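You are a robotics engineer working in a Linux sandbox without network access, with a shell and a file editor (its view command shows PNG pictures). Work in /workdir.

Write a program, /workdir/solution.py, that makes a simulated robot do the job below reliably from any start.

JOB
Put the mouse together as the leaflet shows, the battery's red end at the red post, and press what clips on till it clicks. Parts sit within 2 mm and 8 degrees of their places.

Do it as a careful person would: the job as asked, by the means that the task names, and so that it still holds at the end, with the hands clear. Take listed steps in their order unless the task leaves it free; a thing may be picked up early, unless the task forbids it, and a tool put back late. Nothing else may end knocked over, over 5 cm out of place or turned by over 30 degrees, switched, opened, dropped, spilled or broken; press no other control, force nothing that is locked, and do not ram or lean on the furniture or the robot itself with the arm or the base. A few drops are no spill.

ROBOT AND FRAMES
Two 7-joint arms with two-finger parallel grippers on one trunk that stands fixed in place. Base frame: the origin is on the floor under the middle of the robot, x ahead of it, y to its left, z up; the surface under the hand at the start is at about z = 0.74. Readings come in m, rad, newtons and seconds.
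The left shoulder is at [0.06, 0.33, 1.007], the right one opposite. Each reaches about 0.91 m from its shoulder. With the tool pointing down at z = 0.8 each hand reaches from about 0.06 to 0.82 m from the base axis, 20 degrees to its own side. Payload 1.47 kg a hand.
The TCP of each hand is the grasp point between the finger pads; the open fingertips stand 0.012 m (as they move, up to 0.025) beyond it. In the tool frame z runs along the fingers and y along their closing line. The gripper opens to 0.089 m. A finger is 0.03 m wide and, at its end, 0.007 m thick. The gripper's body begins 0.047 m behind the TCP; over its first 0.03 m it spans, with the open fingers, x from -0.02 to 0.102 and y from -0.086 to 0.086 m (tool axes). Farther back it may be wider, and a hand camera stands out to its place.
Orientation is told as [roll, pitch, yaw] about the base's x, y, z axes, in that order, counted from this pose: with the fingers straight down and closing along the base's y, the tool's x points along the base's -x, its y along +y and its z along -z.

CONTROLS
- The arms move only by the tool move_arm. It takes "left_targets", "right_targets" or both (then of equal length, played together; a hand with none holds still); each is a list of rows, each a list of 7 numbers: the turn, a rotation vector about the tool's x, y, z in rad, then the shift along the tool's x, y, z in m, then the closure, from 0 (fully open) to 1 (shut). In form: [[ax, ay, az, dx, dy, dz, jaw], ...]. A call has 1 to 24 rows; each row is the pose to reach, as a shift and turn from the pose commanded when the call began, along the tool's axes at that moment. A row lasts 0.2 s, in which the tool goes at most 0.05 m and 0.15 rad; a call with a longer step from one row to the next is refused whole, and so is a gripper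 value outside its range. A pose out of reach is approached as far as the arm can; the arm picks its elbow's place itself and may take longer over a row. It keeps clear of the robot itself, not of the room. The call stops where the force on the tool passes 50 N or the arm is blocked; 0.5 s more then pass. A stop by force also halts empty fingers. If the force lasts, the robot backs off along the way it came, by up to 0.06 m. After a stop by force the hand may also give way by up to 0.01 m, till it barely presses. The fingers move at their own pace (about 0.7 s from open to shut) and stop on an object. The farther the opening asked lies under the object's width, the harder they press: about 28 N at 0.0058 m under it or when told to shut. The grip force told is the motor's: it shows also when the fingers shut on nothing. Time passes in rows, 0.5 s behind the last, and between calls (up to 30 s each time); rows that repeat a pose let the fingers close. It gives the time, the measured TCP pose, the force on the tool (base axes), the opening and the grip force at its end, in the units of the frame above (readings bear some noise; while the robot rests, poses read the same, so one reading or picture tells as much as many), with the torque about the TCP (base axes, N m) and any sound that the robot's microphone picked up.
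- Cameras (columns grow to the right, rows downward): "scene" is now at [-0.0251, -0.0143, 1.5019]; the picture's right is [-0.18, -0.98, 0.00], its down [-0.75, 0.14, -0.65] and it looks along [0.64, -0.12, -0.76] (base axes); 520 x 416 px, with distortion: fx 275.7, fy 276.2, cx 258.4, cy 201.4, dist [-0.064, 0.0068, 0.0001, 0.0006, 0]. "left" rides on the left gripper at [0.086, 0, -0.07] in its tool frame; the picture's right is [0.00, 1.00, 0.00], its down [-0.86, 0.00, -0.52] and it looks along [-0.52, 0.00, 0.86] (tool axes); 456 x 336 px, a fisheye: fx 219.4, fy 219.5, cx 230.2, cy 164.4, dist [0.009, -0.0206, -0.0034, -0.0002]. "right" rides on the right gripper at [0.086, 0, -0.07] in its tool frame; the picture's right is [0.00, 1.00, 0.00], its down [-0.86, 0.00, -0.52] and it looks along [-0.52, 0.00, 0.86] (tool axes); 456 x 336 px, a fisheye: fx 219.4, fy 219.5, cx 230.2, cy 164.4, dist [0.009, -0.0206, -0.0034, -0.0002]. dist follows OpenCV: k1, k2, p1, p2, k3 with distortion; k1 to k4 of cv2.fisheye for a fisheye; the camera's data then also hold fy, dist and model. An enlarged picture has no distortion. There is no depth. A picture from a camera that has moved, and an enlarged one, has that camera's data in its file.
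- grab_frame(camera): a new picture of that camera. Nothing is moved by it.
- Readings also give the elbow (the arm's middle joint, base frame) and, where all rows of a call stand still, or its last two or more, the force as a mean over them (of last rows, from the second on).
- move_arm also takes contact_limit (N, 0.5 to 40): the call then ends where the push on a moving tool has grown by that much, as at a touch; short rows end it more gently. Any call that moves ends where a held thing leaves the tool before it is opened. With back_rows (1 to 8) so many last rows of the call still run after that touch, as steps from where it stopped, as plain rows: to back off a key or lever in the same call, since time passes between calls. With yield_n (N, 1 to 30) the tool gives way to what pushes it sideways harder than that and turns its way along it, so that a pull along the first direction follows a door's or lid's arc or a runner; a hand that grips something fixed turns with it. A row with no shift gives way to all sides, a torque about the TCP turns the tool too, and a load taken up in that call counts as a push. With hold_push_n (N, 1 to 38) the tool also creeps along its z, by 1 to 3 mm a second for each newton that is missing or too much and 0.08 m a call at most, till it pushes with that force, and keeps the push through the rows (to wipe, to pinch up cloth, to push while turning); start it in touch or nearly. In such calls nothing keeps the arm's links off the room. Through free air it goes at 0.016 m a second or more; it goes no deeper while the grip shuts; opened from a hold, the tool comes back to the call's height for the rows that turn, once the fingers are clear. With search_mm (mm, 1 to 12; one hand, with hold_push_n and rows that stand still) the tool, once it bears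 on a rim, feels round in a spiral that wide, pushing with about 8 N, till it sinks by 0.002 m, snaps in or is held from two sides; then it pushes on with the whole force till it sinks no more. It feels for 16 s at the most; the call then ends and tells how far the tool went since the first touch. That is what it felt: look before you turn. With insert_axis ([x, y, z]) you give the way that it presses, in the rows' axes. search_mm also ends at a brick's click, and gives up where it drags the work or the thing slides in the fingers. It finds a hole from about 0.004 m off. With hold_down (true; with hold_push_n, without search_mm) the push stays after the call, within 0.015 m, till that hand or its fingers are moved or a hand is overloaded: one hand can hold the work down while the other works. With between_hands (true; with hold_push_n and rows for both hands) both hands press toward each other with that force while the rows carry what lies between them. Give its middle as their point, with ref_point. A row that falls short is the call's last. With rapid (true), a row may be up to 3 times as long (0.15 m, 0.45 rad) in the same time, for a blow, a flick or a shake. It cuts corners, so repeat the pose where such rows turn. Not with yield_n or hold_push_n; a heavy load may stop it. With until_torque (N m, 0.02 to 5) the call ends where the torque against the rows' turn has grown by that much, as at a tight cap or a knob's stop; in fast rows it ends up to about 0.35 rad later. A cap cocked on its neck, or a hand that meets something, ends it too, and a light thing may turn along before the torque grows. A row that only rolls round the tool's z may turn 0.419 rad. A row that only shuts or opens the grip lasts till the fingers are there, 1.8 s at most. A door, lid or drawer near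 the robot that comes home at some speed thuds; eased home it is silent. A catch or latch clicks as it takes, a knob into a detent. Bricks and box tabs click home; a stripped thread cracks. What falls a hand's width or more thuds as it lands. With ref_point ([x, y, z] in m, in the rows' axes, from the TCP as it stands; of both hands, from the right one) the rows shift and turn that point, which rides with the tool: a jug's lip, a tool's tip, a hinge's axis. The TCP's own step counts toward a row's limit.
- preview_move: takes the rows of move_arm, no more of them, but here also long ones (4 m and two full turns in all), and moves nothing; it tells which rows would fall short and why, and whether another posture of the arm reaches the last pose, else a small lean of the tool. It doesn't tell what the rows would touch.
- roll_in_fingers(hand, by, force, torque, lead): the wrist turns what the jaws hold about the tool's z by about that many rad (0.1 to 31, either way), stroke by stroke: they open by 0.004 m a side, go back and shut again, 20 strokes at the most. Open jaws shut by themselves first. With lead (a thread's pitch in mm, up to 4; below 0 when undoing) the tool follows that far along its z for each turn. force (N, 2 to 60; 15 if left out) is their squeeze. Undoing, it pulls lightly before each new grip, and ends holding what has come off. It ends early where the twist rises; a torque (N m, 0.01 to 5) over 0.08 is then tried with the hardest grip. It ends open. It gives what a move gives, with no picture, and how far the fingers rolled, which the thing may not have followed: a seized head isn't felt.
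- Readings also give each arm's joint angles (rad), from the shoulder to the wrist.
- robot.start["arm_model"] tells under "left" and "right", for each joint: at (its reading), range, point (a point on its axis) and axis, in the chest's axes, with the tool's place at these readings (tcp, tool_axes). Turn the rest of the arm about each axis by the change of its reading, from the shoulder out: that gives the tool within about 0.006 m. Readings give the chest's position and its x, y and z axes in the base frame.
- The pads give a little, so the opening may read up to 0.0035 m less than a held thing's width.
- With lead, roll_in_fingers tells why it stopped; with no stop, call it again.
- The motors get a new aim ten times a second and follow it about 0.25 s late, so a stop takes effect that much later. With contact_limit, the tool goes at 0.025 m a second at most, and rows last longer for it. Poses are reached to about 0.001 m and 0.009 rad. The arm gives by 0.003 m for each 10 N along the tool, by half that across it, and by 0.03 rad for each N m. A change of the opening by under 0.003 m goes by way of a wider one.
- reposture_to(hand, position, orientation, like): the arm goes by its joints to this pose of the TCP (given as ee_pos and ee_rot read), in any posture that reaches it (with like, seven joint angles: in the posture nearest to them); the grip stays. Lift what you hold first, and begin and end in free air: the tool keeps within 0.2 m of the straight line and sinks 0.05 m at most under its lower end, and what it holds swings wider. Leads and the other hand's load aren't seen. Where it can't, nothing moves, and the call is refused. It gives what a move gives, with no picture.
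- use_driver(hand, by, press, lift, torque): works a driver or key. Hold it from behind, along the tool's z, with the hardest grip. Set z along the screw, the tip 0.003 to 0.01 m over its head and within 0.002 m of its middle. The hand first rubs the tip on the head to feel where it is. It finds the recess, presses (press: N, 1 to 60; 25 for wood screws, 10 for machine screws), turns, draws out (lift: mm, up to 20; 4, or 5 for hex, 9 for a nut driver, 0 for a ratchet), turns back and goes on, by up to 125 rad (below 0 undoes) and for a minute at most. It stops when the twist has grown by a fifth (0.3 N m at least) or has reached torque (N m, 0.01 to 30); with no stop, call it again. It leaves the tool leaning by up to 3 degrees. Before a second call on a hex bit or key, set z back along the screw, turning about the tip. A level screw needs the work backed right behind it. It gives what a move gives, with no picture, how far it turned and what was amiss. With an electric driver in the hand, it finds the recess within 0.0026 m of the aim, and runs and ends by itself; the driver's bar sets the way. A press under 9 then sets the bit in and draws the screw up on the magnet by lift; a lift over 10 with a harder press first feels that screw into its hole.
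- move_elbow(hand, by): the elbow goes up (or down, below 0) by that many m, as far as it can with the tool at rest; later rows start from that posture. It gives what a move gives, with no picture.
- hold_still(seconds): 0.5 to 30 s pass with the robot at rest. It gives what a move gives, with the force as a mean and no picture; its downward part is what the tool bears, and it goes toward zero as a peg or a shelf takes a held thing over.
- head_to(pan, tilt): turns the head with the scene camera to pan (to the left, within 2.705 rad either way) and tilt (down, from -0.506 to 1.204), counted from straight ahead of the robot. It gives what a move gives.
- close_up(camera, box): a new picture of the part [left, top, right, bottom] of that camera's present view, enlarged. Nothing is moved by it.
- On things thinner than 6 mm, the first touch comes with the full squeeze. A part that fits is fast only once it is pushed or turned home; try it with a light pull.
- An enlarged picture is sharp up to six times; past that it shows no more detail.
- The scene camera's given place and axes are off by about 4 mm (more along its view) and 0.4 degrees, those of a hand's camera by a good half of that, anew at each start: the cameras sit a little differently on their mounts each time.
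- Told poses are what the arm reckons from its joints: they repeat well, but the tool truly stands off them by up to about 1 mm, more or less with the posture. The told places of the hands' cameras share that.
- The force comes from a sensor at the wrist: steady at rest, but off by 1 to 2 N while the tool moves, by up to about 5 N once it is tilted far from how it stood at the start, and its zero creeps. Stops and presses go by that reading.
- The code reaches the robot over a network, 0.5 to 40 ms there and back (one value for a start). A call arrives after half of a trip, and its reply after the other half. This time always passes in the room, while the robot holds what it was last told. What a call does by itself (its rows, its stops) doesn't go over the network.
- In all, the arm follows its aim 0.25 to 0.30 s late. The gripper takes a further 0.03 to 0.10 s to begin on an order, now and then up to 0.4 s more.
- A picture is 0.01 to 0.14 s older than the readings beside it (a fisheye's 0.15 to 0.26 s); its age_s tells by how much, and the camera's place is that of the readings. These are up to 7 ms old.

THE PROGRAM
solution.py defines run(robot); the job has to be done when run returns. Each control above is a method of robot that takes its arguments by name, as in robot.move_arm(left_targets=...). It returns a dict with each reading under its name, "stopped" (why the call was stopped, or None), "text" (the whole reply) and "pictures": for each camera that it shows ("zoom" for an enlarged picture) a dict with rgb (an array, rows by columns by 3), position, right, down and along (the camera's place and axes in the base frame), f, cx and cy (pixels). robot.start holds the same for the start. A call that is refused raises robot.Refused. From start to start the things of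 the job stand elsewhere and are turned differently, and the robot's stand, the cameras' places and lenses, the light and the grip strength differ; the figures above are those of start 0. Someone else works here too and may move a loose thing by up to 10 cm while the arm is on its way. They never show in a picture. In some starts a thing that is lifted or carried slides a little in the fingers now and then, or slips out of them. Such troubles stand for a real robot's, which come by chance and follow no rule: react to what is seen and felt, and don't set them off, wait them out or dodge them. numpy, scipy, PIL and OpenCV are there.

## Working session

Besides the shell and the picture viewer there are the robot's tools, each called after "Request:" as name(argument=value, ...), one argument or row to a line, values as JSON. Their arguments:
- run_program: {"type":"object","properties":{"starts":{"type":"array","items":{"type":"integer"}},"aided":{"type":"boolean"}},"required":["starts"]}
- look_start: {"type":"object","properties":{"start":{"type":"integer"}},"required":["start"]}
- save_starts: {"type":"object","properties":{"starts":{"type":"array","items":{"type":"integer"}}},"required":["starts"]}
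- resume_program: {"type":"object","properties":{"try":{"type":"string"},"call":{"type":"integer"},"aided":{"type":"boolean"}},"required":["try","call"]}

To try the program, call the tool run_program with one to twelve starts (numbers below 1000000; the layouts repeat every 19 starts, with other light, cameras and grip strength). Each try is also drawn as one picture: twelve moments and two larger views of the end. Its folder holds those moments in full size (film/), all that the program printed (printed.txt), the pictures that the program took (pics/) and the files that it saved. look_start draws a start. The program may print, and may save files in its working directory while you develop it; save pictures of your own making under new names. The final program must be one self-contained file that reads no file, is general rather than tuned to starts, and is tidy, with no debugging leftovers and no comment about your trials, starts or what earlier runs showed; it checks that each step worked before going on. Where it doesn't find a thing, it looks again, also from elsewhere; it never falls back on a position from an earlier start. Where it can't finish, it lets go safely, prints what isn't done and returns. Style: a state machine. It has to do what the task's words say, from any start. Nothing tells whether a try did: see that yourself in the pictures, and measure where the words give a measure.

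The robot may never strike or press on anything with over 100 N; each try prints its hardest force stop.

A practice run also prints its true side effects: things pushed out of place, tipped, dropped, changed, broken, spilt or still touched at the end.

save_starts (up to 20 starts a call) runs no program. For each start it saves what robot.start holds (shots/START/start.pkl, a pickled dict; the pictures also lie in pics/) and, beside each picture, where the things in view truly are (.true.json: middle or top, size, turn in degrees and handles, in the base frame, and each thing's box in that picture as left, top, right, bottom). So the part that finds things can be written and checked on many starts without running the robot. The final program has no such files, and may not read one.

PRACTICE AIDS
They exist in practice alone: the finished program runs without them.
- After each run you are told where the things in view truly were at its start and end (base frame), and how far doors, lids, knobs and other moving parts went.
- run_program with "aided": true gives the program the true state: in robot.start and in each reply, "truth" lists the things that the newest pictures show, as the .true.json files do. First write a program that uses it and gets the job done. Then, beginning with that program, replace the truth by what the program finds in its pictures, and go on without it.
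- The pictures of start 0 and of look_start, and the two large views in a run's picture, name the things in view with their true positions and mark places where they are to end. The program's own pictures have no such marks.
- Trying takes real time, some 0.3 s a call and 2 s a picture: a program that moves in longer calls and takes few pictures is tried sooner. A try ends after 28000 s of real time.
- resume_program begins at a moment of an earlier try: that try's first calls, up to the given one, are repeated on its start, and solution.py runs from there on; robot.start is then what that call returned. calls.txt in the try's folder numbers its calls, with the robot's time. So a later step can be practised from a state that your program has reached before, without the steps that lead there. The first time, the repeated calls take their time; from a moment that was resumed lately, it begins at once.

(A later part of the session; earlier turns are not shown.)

View /workdir/pics/s0.png

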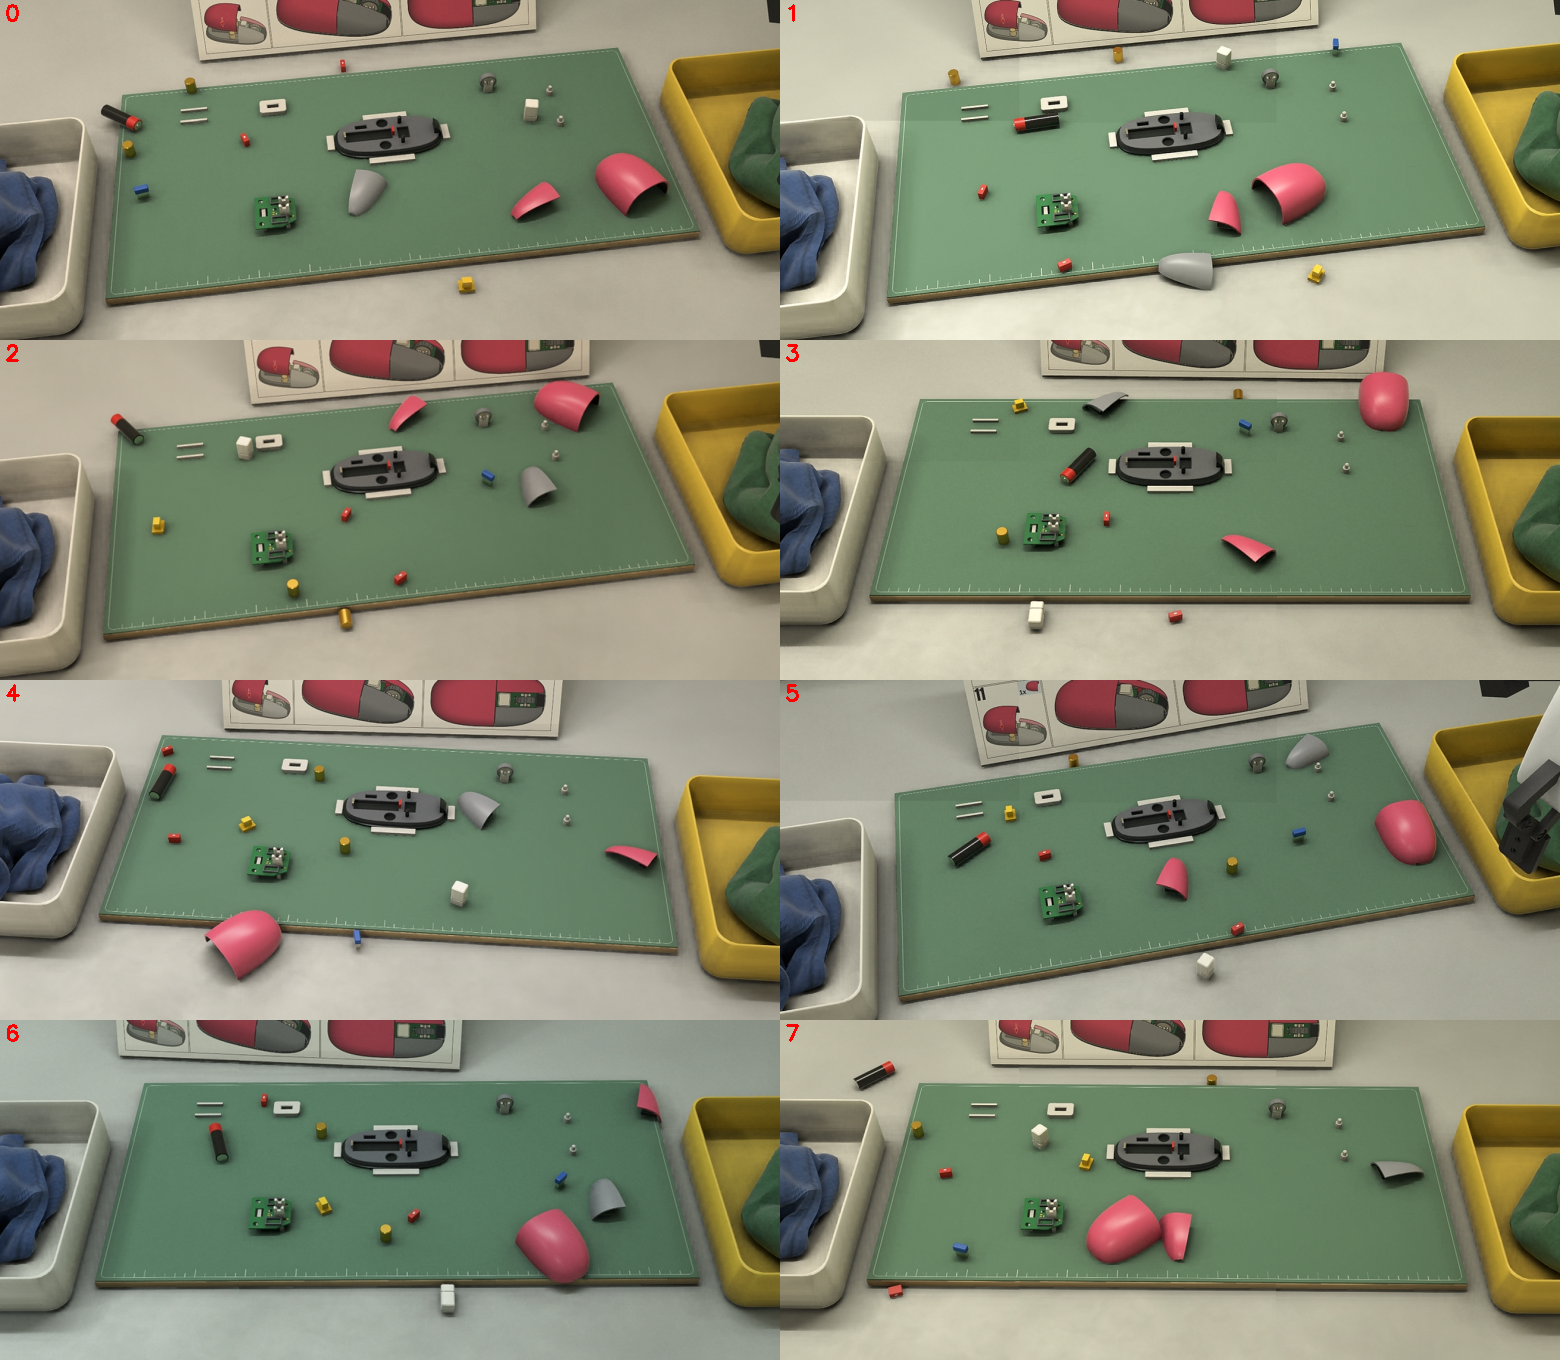

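View /workdir/pics/s1.png

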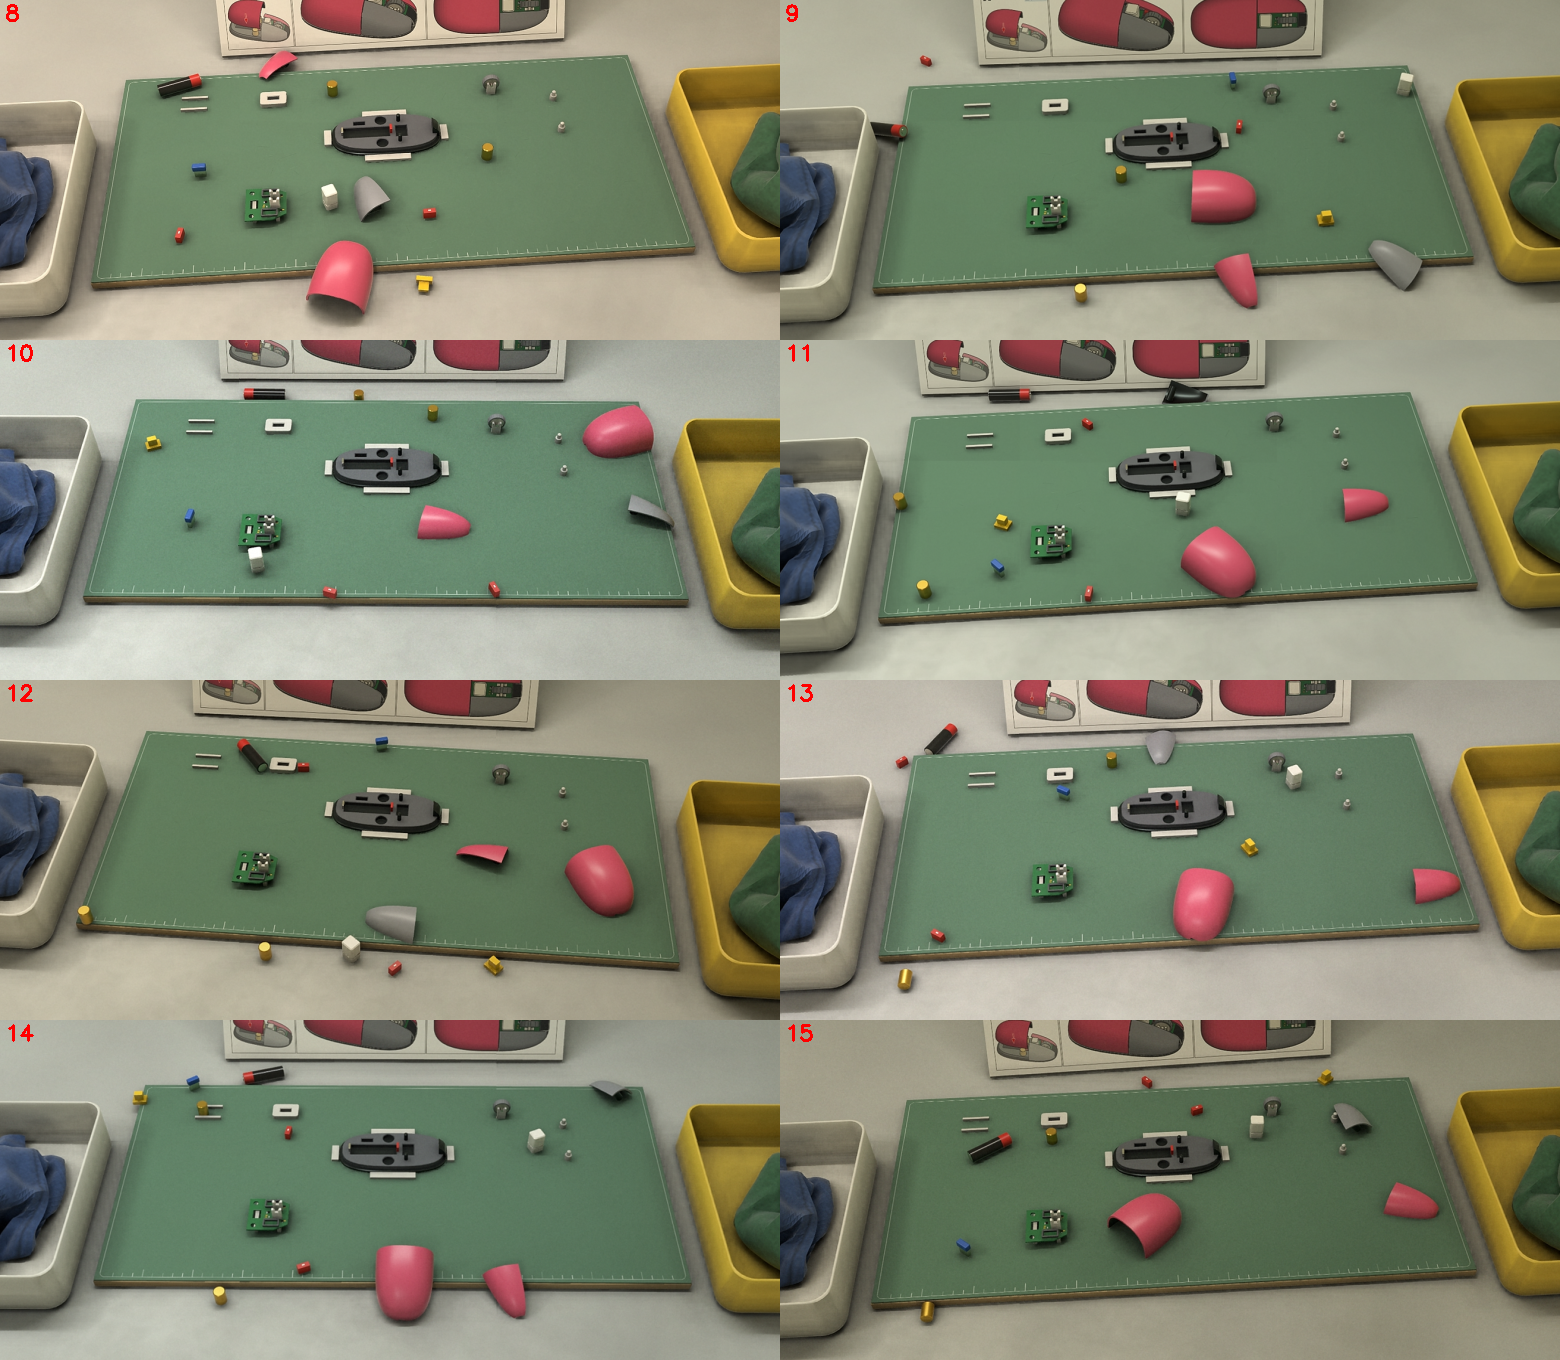

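View /workdir/pics/s2.png

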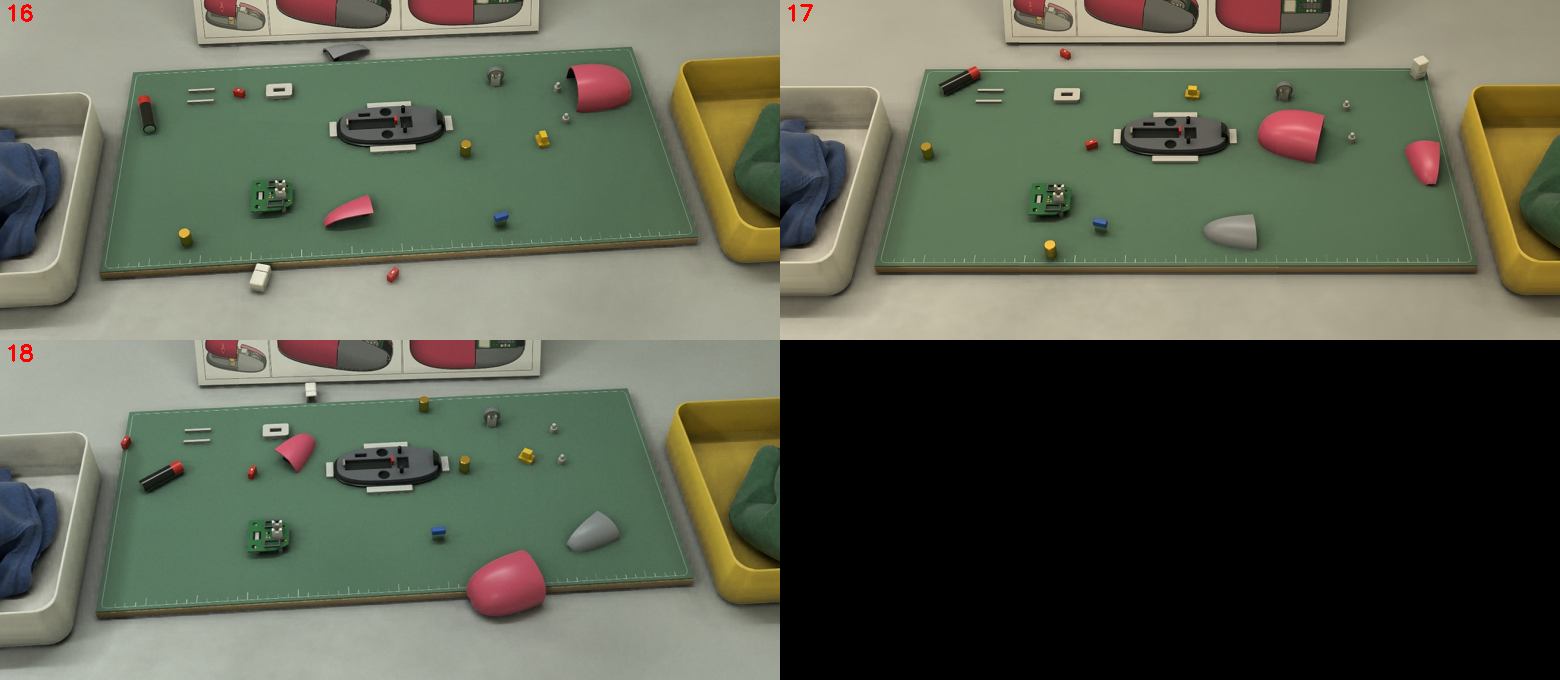

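```bash
cd /workdir && ls && ls dev src && cat dev/build.sh
```

```text
dev
pics
runs
shots
solution.py
src
start0
tools_truth.py
dev:
an7.py
base.pkl
build.sh
e1.py
e10.py
e2.py
e3.py
e4.py
e5.py
e6.py
e7.py
e8.py
e9.py
fit_base.py
fit_cover.py
fit_misc.py
fit_parts.py
fit_shell.py
grey.pkl
grey2.pkl
lm.py
mk.sh
mont.py
palm.pkl
pink.pkl
pink2.pkl
rect.py
vis0.py
xlib.py

src:
a_geometry.py
c_arm.py
#!/bin/bash
# usage: dev/build.sh [dev/eN.py]  -> solution.py
cd /workdir; cat src/*.py "$@" > solution.py
```

```bash
cd /workdir && cat src/a_geometry.py src/c_arm.py
```

```text
"""Assembles the wireless mouse of the leaflet with two arms.

Every part is found with the hand cameras by fitting its shape to the edges of
several enlarged pictures.  A planner picks a grip that clears the neighbours
both where the part lies and where it belongs; a part that lies the wrong way up
or out of reach is set down and taken again first.  A state machine runs the
steps, and each step is checked before the next begins.

Lengths are in millimetres, except in the calls to the robot.
"""
import itertools

import cv2
import numpy as np
from scipy.spatial import ConvexHull
from scipy.spatial.transform import Rotation

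# ---------------------------------------------------------------- geometry

DEG = np.pi / 180
EX, EY, EZ = np.eye(3)


def unit(v):
    v = np.asarray(v, float)
    return v / np.maximum(np.linalg.norm(v, axis=-1, keepdims=True), 1e-12)


def wrap(angle):
    return (angle + np.pi) % (2 * np.pi) - np.pi


def rot(vector):
    return cv2.Rodrigues(np.asarray(vector, float))[0]


def rotvec(matrix):
    return Rotation.from_matrix(matrix[:3, :3]).as_rotvec()


def angle_of(matrix):
    return np.arccos(np.clip((np.trace(matrix[:3, :3]) - 1) / 2, -1, 1))


def frame(rotation=None, origin=(0, 0, 0)):
    pose = np.eye(4)
    if rotation is not None:
        pose[:3, :3] = rotation
    pose[:3, 3] = origin
    return pose


def shift(x=0., y=0., z=0.):
    return frame(None, (x, y, z))


def turn(axis, angle):
    return frame(rot(np.asarray(axis, float) * angle))


def inverse(pose):
    return frame(pose[:3, :3].T, -pose[:3, :3].T @ pose[:3, 3])


def apply(pose, points):
    return np.asarray(points, float) @ pose[:3, :3].T + pose[:3, 3]


def moved(pose, by):
    return shift(*by) @ pose


def twisted(pose, vector, about):
    """The pose turned by a rotation vector about a point."""
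    about = np.asarray(about, float)
    return shift(*about) @ frame(rot(vector)) @ shift(*-about) @ pose


def blend(a, b, share):
    return frame(rot(share * rotvec(b @ inverse(a))) @ a[:3, :3], a[:3, 3] + share * (b[:3, 3] - a[:3, 3]))


def turn_between(a, b):
    """The shortest rotation vector that takes direction a to direction b."""
    a, b = unit(a), unit(b)
    axis = np.cross(a, b)
    if np.linalg.norm(axis) < 1e-9 and a @ b < 0:
        axis = np.cross(a, EX if abs(a[0]) < 0.9 else EY)
    return unit(axis) * np.arccos(np.clip(a @ b, -1, 1))


# ---------------------------------------------------------------- meshes

def ring(outline, z):
    return np.c_[outline, np.full(len(outline), z)]


def circle(radius, x=0., y=0., count=32):
    a = np.arange(count) * 2 * np.pi / count
    return np.c_[x + radius * np.cos(a), y + radius * np.sin(a)]


def oblong(half_x, half_y, x=0., y=0., corner=0.):
    signs = np.array([[1, 1], [-1, 1], [-1, -1], [1, -1]])
    if not corner:
        return signs * [half_x, half_y] + [x, y]
    arcs = [(k + np.linspace(0, 1, 5)) * np.pi / 2 for k in range(4)]
    return np.vstack([s * [half_x - corner, half_y - corner] + corner * np.c_[np.cos(a), np.sin(a)]
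                      for s, a in zip(signs, arcs)]) + [x, y]


def loft(rings, paints=0, caps=None, pose=None):
    """A closed surface through rings of equal point count: (points, triangles, paint of each triangle)."""
    n, bands = len(rings[0]), len(rings) - 1
    paints = np.broadcast_to(paints, bands)
    caps = (paints[0], paints[-1]) if caps is None else caps
    i = np.arange(n)
    j = (i + 1) % n
    triangles, paint = [], []
    for k in range(bands):
        a, b = k * n, (k + 1) * n
        triangles += [np.c_[a + i, a + j, b + j], np.c_[a + i, b + j, b + i]]
        paint += [paints[k]] * (2 * n)
    m = np.arange(1, n // 2 + 1)
    cap = np.vstack([np.c_[m - 1, m, n - m], np.c_[m, n - m - 1, n - m]])
    cap = cap[(cap[:, 0] < cap[:, 1]) & (cap[:, 1] < cap[:, 2])]
    triangles += [cap[:, ::-1], cap + bands * n]
    paint += [caps[0]] * len(cap) + [caps[1]] * len(cap)
    points, triangles = np.vstack(rings), np.vstack(triangles)
    if pose is not None:
        points = apply(pose, points)
    if np.linalg.det(points[triangles]).sum() < 0:
        triangles = triangles[:, ::-1]
    return points, triangles, np.array(paint)


def prism(outline, low, high, paint=0, pose=None):
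    return loft([ring(outline, low), ring(outline, high)], paint, pose=pose)


def block(x0, x1, y0, y1, z0, z1, paint=0):
    return prism(oblong(abs(x1 - x0) / 2, abs(y1 - y0) / 2, (x0 + x1) / 2, (y0 + y1) / 2), z0, z1, paint)


class Mesh:
    """Closed surfaces, and loops drawn on them, with the edges that a picture may show."""

    def __init__(self, surfaces, loops=(), mute=()):
        points, triangles, paints, count = [], [], [], 0
        for p, t, paint in surfaces:
            points.append(p)
            triangles.append(t + count)
            paints.append(paint)
            count += len(p)
        self.triangles, self.paint = np.vstack(triangles), np.concatenate(paints)
        ends = self.triangles[:, [0, 1, 1, 2, 2, 0]].reshape(-1, 2)
        order = np.argsort(ends.min(1) * count + ends.max(1), kind='stable')
        edges, sides = ends[order[::2]], order.reshape(-1, 2) // 3
        drawn = []
        for loop in loops:
            i = count + np.arange(len(loop))
            drawn.append(np.c_[i, np.roll(i, -1)])
            points.append(loop)
            count += len(loop)
        self.points = np.vstack(points).astype(float)
        a, b, c = self.points[self.triangles].transpose(1, 0, 2)
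        self.normals = unit(np.cross(b - a, c - a))
        keep = ~np.isin(self.paint[sides], mute).any(1)
        self.edges, self.sides = edges[keep], sides[keep]
        bend = (self.normals[self.sides[:, 0]] * self.normals[self.sides[:, 1]]).sum(1)
        self.crease = (bend < np.cos(35 * DEG)) | (self.paint[self.sides[:, 0]] != self.paint[self.sides[:, 1]])
        self.drawn = np.vstack(drawn) if drawn else np.zeros((0, 2), int)
        self.centre = (self.points.min(0) + self.points.max(0)) / 2
        self.radius = np.linalg.norm(self.points - self.centre, axis=1).max()
        self.hull = self.points[ConvexHull(self.points).vertices]

    def facing(self, eye):
        return ((eye - self.points[self.triangles[:, 0]]) * self.normals).sum(1) > 0

    def hides(self, points, eye, slack=0.4):
        """Which points lie behind the mesh as seen from the eye (all in the mesh's frame)."""
        hidden = np.zeros(len(points), bool)
        if not len(points):
            return hidden
        axes = rot(turn_between(EZ, points.mean(0) - eye))
        p, q = (self.points - eye) @ axes, (points - eye) @ axes
        faces = self.triangles[self.facing(eye) & (p[self.triangles, 2].min(1) > 1)]
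        corner = (p[:, :2] / np.maximum(p[:, 2:], 1))[faces]
        ray = q[:, :2] / q[:, 2:]
        low, high = corner.min(1), corner.max(1)
        i, f = np.nonzero((ray[:, :1] >= low[:, 0]) & (ray[:, :1] <= high[:, 0])
                          & (ray[:, 1:] >= low[:, 1]) & (ray[:, 1:] <= high[:, 1]))
        d = corner[f] - ray[i, None]
        share = d[:, [1, 2, 0], 0] * d[:, [2, 0, 1], 1] - d[:, [1, 2, 0], 1] * d[:, [2, 0, 1], 0]
        total = share.sum(1, keepdims=True)
        share = share / np.where(np.abs(total) < 1e-14, 1e-14, total)
        depth = 1 / np.maximum((share / p[faces[f], 2]).sum(1), 1e-9)
        hidden[i[(share > 0).all(1) & (depth < q[i, 2] - slack)]] = True
        return hidden

    def outline(self, eye, spacing):
        """Evenly spread points on the edges seen from the eye: (end indices, share along, is a rim)."""
        front = self.facing(eye)[self.sides]
        rim = front[:, 0] != front[:, 1]
        shown = rim | (self.crease & front[:, 0])
        ends = np.where(front[:, :1], self.edges, self.edges[:, ::-1])
        ends, rim = np.vstack([ends[shown], self.drawn]), np.r_[rim[shown], np.zeros(len(self.drawn), bool)]
        rays = unit(self.points[ends] - eye)
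        length = np.linalg.norm(rays[:, 1] - rays[:, 0], axis=1)
        reach = np.cumsum(length)
        at = np.arange(spacing / 2, reach[-1], spacing)
        k = np.searchsorted(reach, at)
        ends, share, rim = ends[k], 1 - (reach[k] - at) / length[k], rim[k]
        seen = ~self.hides(self.along(ends, share), eye)
        return ends[seen], share[seen], rim[seen]

    def along(self, ends, share):
        a, b = self.points[ends[:, 0]], self.points[ends[:, 1]]
        return a + share[:, None] * (b - a)


# ---------------------------------------------------------------- arms

FULL_OPENING = 88.7
MOUNT = frame(rot(EY * -31.14 * DEG) @ rot(EZ * 90 * DEG), (85.67, 0, -70.29))
FINGERS_DOWN = np.diag([1., -1., -1.])
WRIST_BEHIND, WRIST_OFFSET, STRETCH = 247., 76., 648.


class Failure(Exception):
    """A step did not work; the state machine decides what to do about it."""


def tip_of(opening):
    """How far the fingertips stand beyond the TCP."""
    return np.sqrt(55 ** 2 - (opening / 2 - 9) ** 2) - 29.7


def tool_axes(heading, lean=(0, 0, 0)):
    """Fingers down with the camera toward the heading, then leant by a rotation vector."""
    return rot(lean) @ rot(EZ * heading) @ FINGERS_DOWN


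class Rig:
    """The robot's controls and its latest readings."""

    def __init__(self, robot):
        self.robot, self.readings = robot, dict(robot.start)
        self.arms = [Arm(self, 'left'), Arm(self, 'right')]

    def call(self, control, **arguments):
        try:
            reply = getattr(self.robot, control)(**arguments)
        except self.robot.Refused as refusal:
            raise Failure(f'{control} was refused: {refusal}')
        self.readings.update(reply)
        return reply

    def other(self, arm):
        return self.arms[arm is self.arms[0]]


class Arm:
    """One arm: its kinematics, its moves and its gripper."""

    def __init__(self, rig, side):
        self.rig, self.side, self.sign = rig, side, 1 if side == 'left' else -1
        start = rig.readings
        model, chest = start['arm_model'][side], np.array(start['chest axes']).T
        chest = frame(chest, 1000 * np.array(start['chest position']))
        self.zero, self.limits = np.array(model['at']), np.array(model['range'])
        self.pivots = apply(chest, 1000 * np.array(model['point']))
        self.axes = unit(np.array(model['axis']) @ chest[:3, :3].T)
        tool = Rotation.from_matrix(np.array(model['tool_axes']).T).as_matrix()
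        self.tool = chest @ frame(tool, 1000 * np.array(model['tcp']))
        self.shoulder = apply(chest, (60, 330 * self.sign, 0))
        self.lens = start['pictures'][side]
        self.mount, self.bias = MOUNT, np.zeros(3)
        self.aim, self.jaw = self.pose, self.opening

    def reading(self, name):
        return np.array(self.rig.readings[f'{self.side}_{name}'], float)

    @property
    def pose(self):
        axes = Rotation.from_euler('xyz', self.reading('ee_rot')).as_matrix() @ np.diag([-1., 1., -1.])
        return frame(axes, 1000 * self.reading('ee_pos') + self.bias)

    @property
    def opening(self):
        return 1000 * float(self.reading('opening'))

    @property
    def force(self):
        return self.reading('ft_force')

    def forward(self, joints):
        """The tool's pose, and a point on each joint's axis with its direction."""
        pose, pivots, axes = np.eye(4), [], []
        for pivot, axis, angle in zip(self.pivots, self.axes, joints - self.zero):
            pivots.append(apply(pose, pivot))
            axes.append(pose[:3, :3] @ axis)
            rotation = rot(axis * angle)
            pose = pose @ frame(rotation, pivot - rotation @ pivot)
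        return pose @ self.tool, np.array(pivots), np.array(axes)

    def attitude(self, pose):
        """The tool's lean, and its spin counted from where the camera faces away from the shoulder."""
        lean = turn_between(-EZ, pose[:3, 2])
        x = rot(-lean) @ pose[:3, 0]
        return lean, wrap(np.arctan2(x[1], x[0]) - self.bearing(pose[:3, 3] - WRIST_BEHIND * pose[:3, 2]))

    def bearing(self, point):
        return np.arctan2(point[1] - self.shoulder[1], point[0] - self.shoulder[0])

    def posed(self, position, lean, spin):
        wrist = position + WRIST_BEHIND * rot(lean) @ EZ
        return frame(tool_axes(self.bearing(wrist) + spin, lean), position)

    def slack(self, pose):
        """How much farther the arm could stretch at this pose."""
        span = pose[:3, 3] - WRIST_BEHIND * pose[:3, 2] - self.shoulder
        along = span @ pose[:3, 2]
        return STRETCH - np.hypot(along, np.sqrt(max(span @ span - along ** 2, 0)) - WRIST_OFFSET)

    def solve(self, pose):
        """Joint angles of the natural, elbow-up posture at this pose, or None."""
        if self.slack(pose) < 2:
            return None
        lean, spin = self.attitude(pose)
        bearing = self.bearing(pose[:3, 3] - WRIST_BEHIND * pose[:3, 2])
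        joints = np.array([-self.sign * bearing, 0.4, 0, 1.6, 0, 1.2, self.sign * spin])
        for step in range(60):
            reached, pivots, axes = self.forward(joints)
            miss = np.r_[pose[:3, 3] - reached[:3, 3], 250 * rotvec(pose @ inverse(reached))]
            if np.linalg.norm(miss) < 0.5:
                within = (joints > self.limits[:, 0] + 0.2) & (joints < self.limits[:, 1] - 0.2)
                return joints if within.all() else None
            jacobian = np.vstack([np.cross(axes, reached[:3, 3] - pivots).T, 250 * axes.T])
            change = jacobian.T @ np.linalg.solve(jacobian @ jacobian.T + 60 * np.eye(6), miss)
            joints = joints + change * min(1, 0.4 / np.abs(change).max())
        return None

    def run(self, poses, stride=40., rest=0, **options):
        """Go through the poses in straight rows; the reason if the arm was stopped, else None."""
        rows, previous = [], self.aim
        for pose in poses:
            count = max(np.linalg.norm(pose[:3, 3] - previous[:3, 3]) / stride,
                        angle_of(inverse(previous) @ pose) / (0.13 * min(stride / 20, 1)), 1)
            rows += [blend(previous, pose, share) for share in np.linspace(0, 1, int(np.ceil(count)) + 1)[1:]]
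            previous = pose
        rows += [previous] * rest
        closure = float(np.clip(1 - self.jaw / FULL_OPENING, 0, 1))
        for first in range(0, len(rows), 24):
            steps = [inverse(self.aim) @ pose for pose in rows[first:first + 24]]
            targets = [[*map(float, rotvec(step)), *map(float, step[:3, 3] / 1000), closure] for step in steps]
            reply = self.rig.call('move_arm', **{f'{self.side}_targets': targets}, **options)
            self.aim = self.aim @ steps[-1]
            short = np.linalg.norm(self.aim[:3, 3] - self.pose[:3, 3]) > 4 + 0.4 * np.linalg.norm(self.force)
            if reply['stopped'] or short or 'hold_push_n' in options:
                self.aim = self.pose
                return reply['stopped'] or ('the arm fell short' if 'hold_push_n' not in options else None)
        return None

    def go(self, *poses, **options):
        reason = self.run(poses, **options)
        if reason:
            raise Failure(f'{self.side} arm: {reason}')

    def way(self, start, goal, spin=None):
        """Poses from start to goal that turn the wrist the way round which its last joint allows."""
        (lean0, spin0), (lean1, spin1) = self.attitude(start), self.attitude(goal)
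        spin0 = spin0 if spin is None else spin + wrap(spin0 - spin)
        count = 1 + int(max(np.linalg.norm(goal[:3, 3] - start[:3, 3]) / 36,
                            (abs(spin1 - spin0) + np.linalg.norm(lean1 - lean0)) / 0.11))
        return [self.posed(start[:3, 3] + k * (goal[:3, 3] - start[:3, 3]), lean0 + k * (lean1 - lean0),
                           spin0 + k * (spin1 - spin0)) for k in np.arange(1, count + 1) / count]

    @property
    def spin(self):
        return self.sign * self.reading('joint angles')[6]

    def set_jaw(self, opening, rest=1):
        self.jaw = min(opening, FULL_OPENING)
        self.go(self.aim, rest=rest)
```

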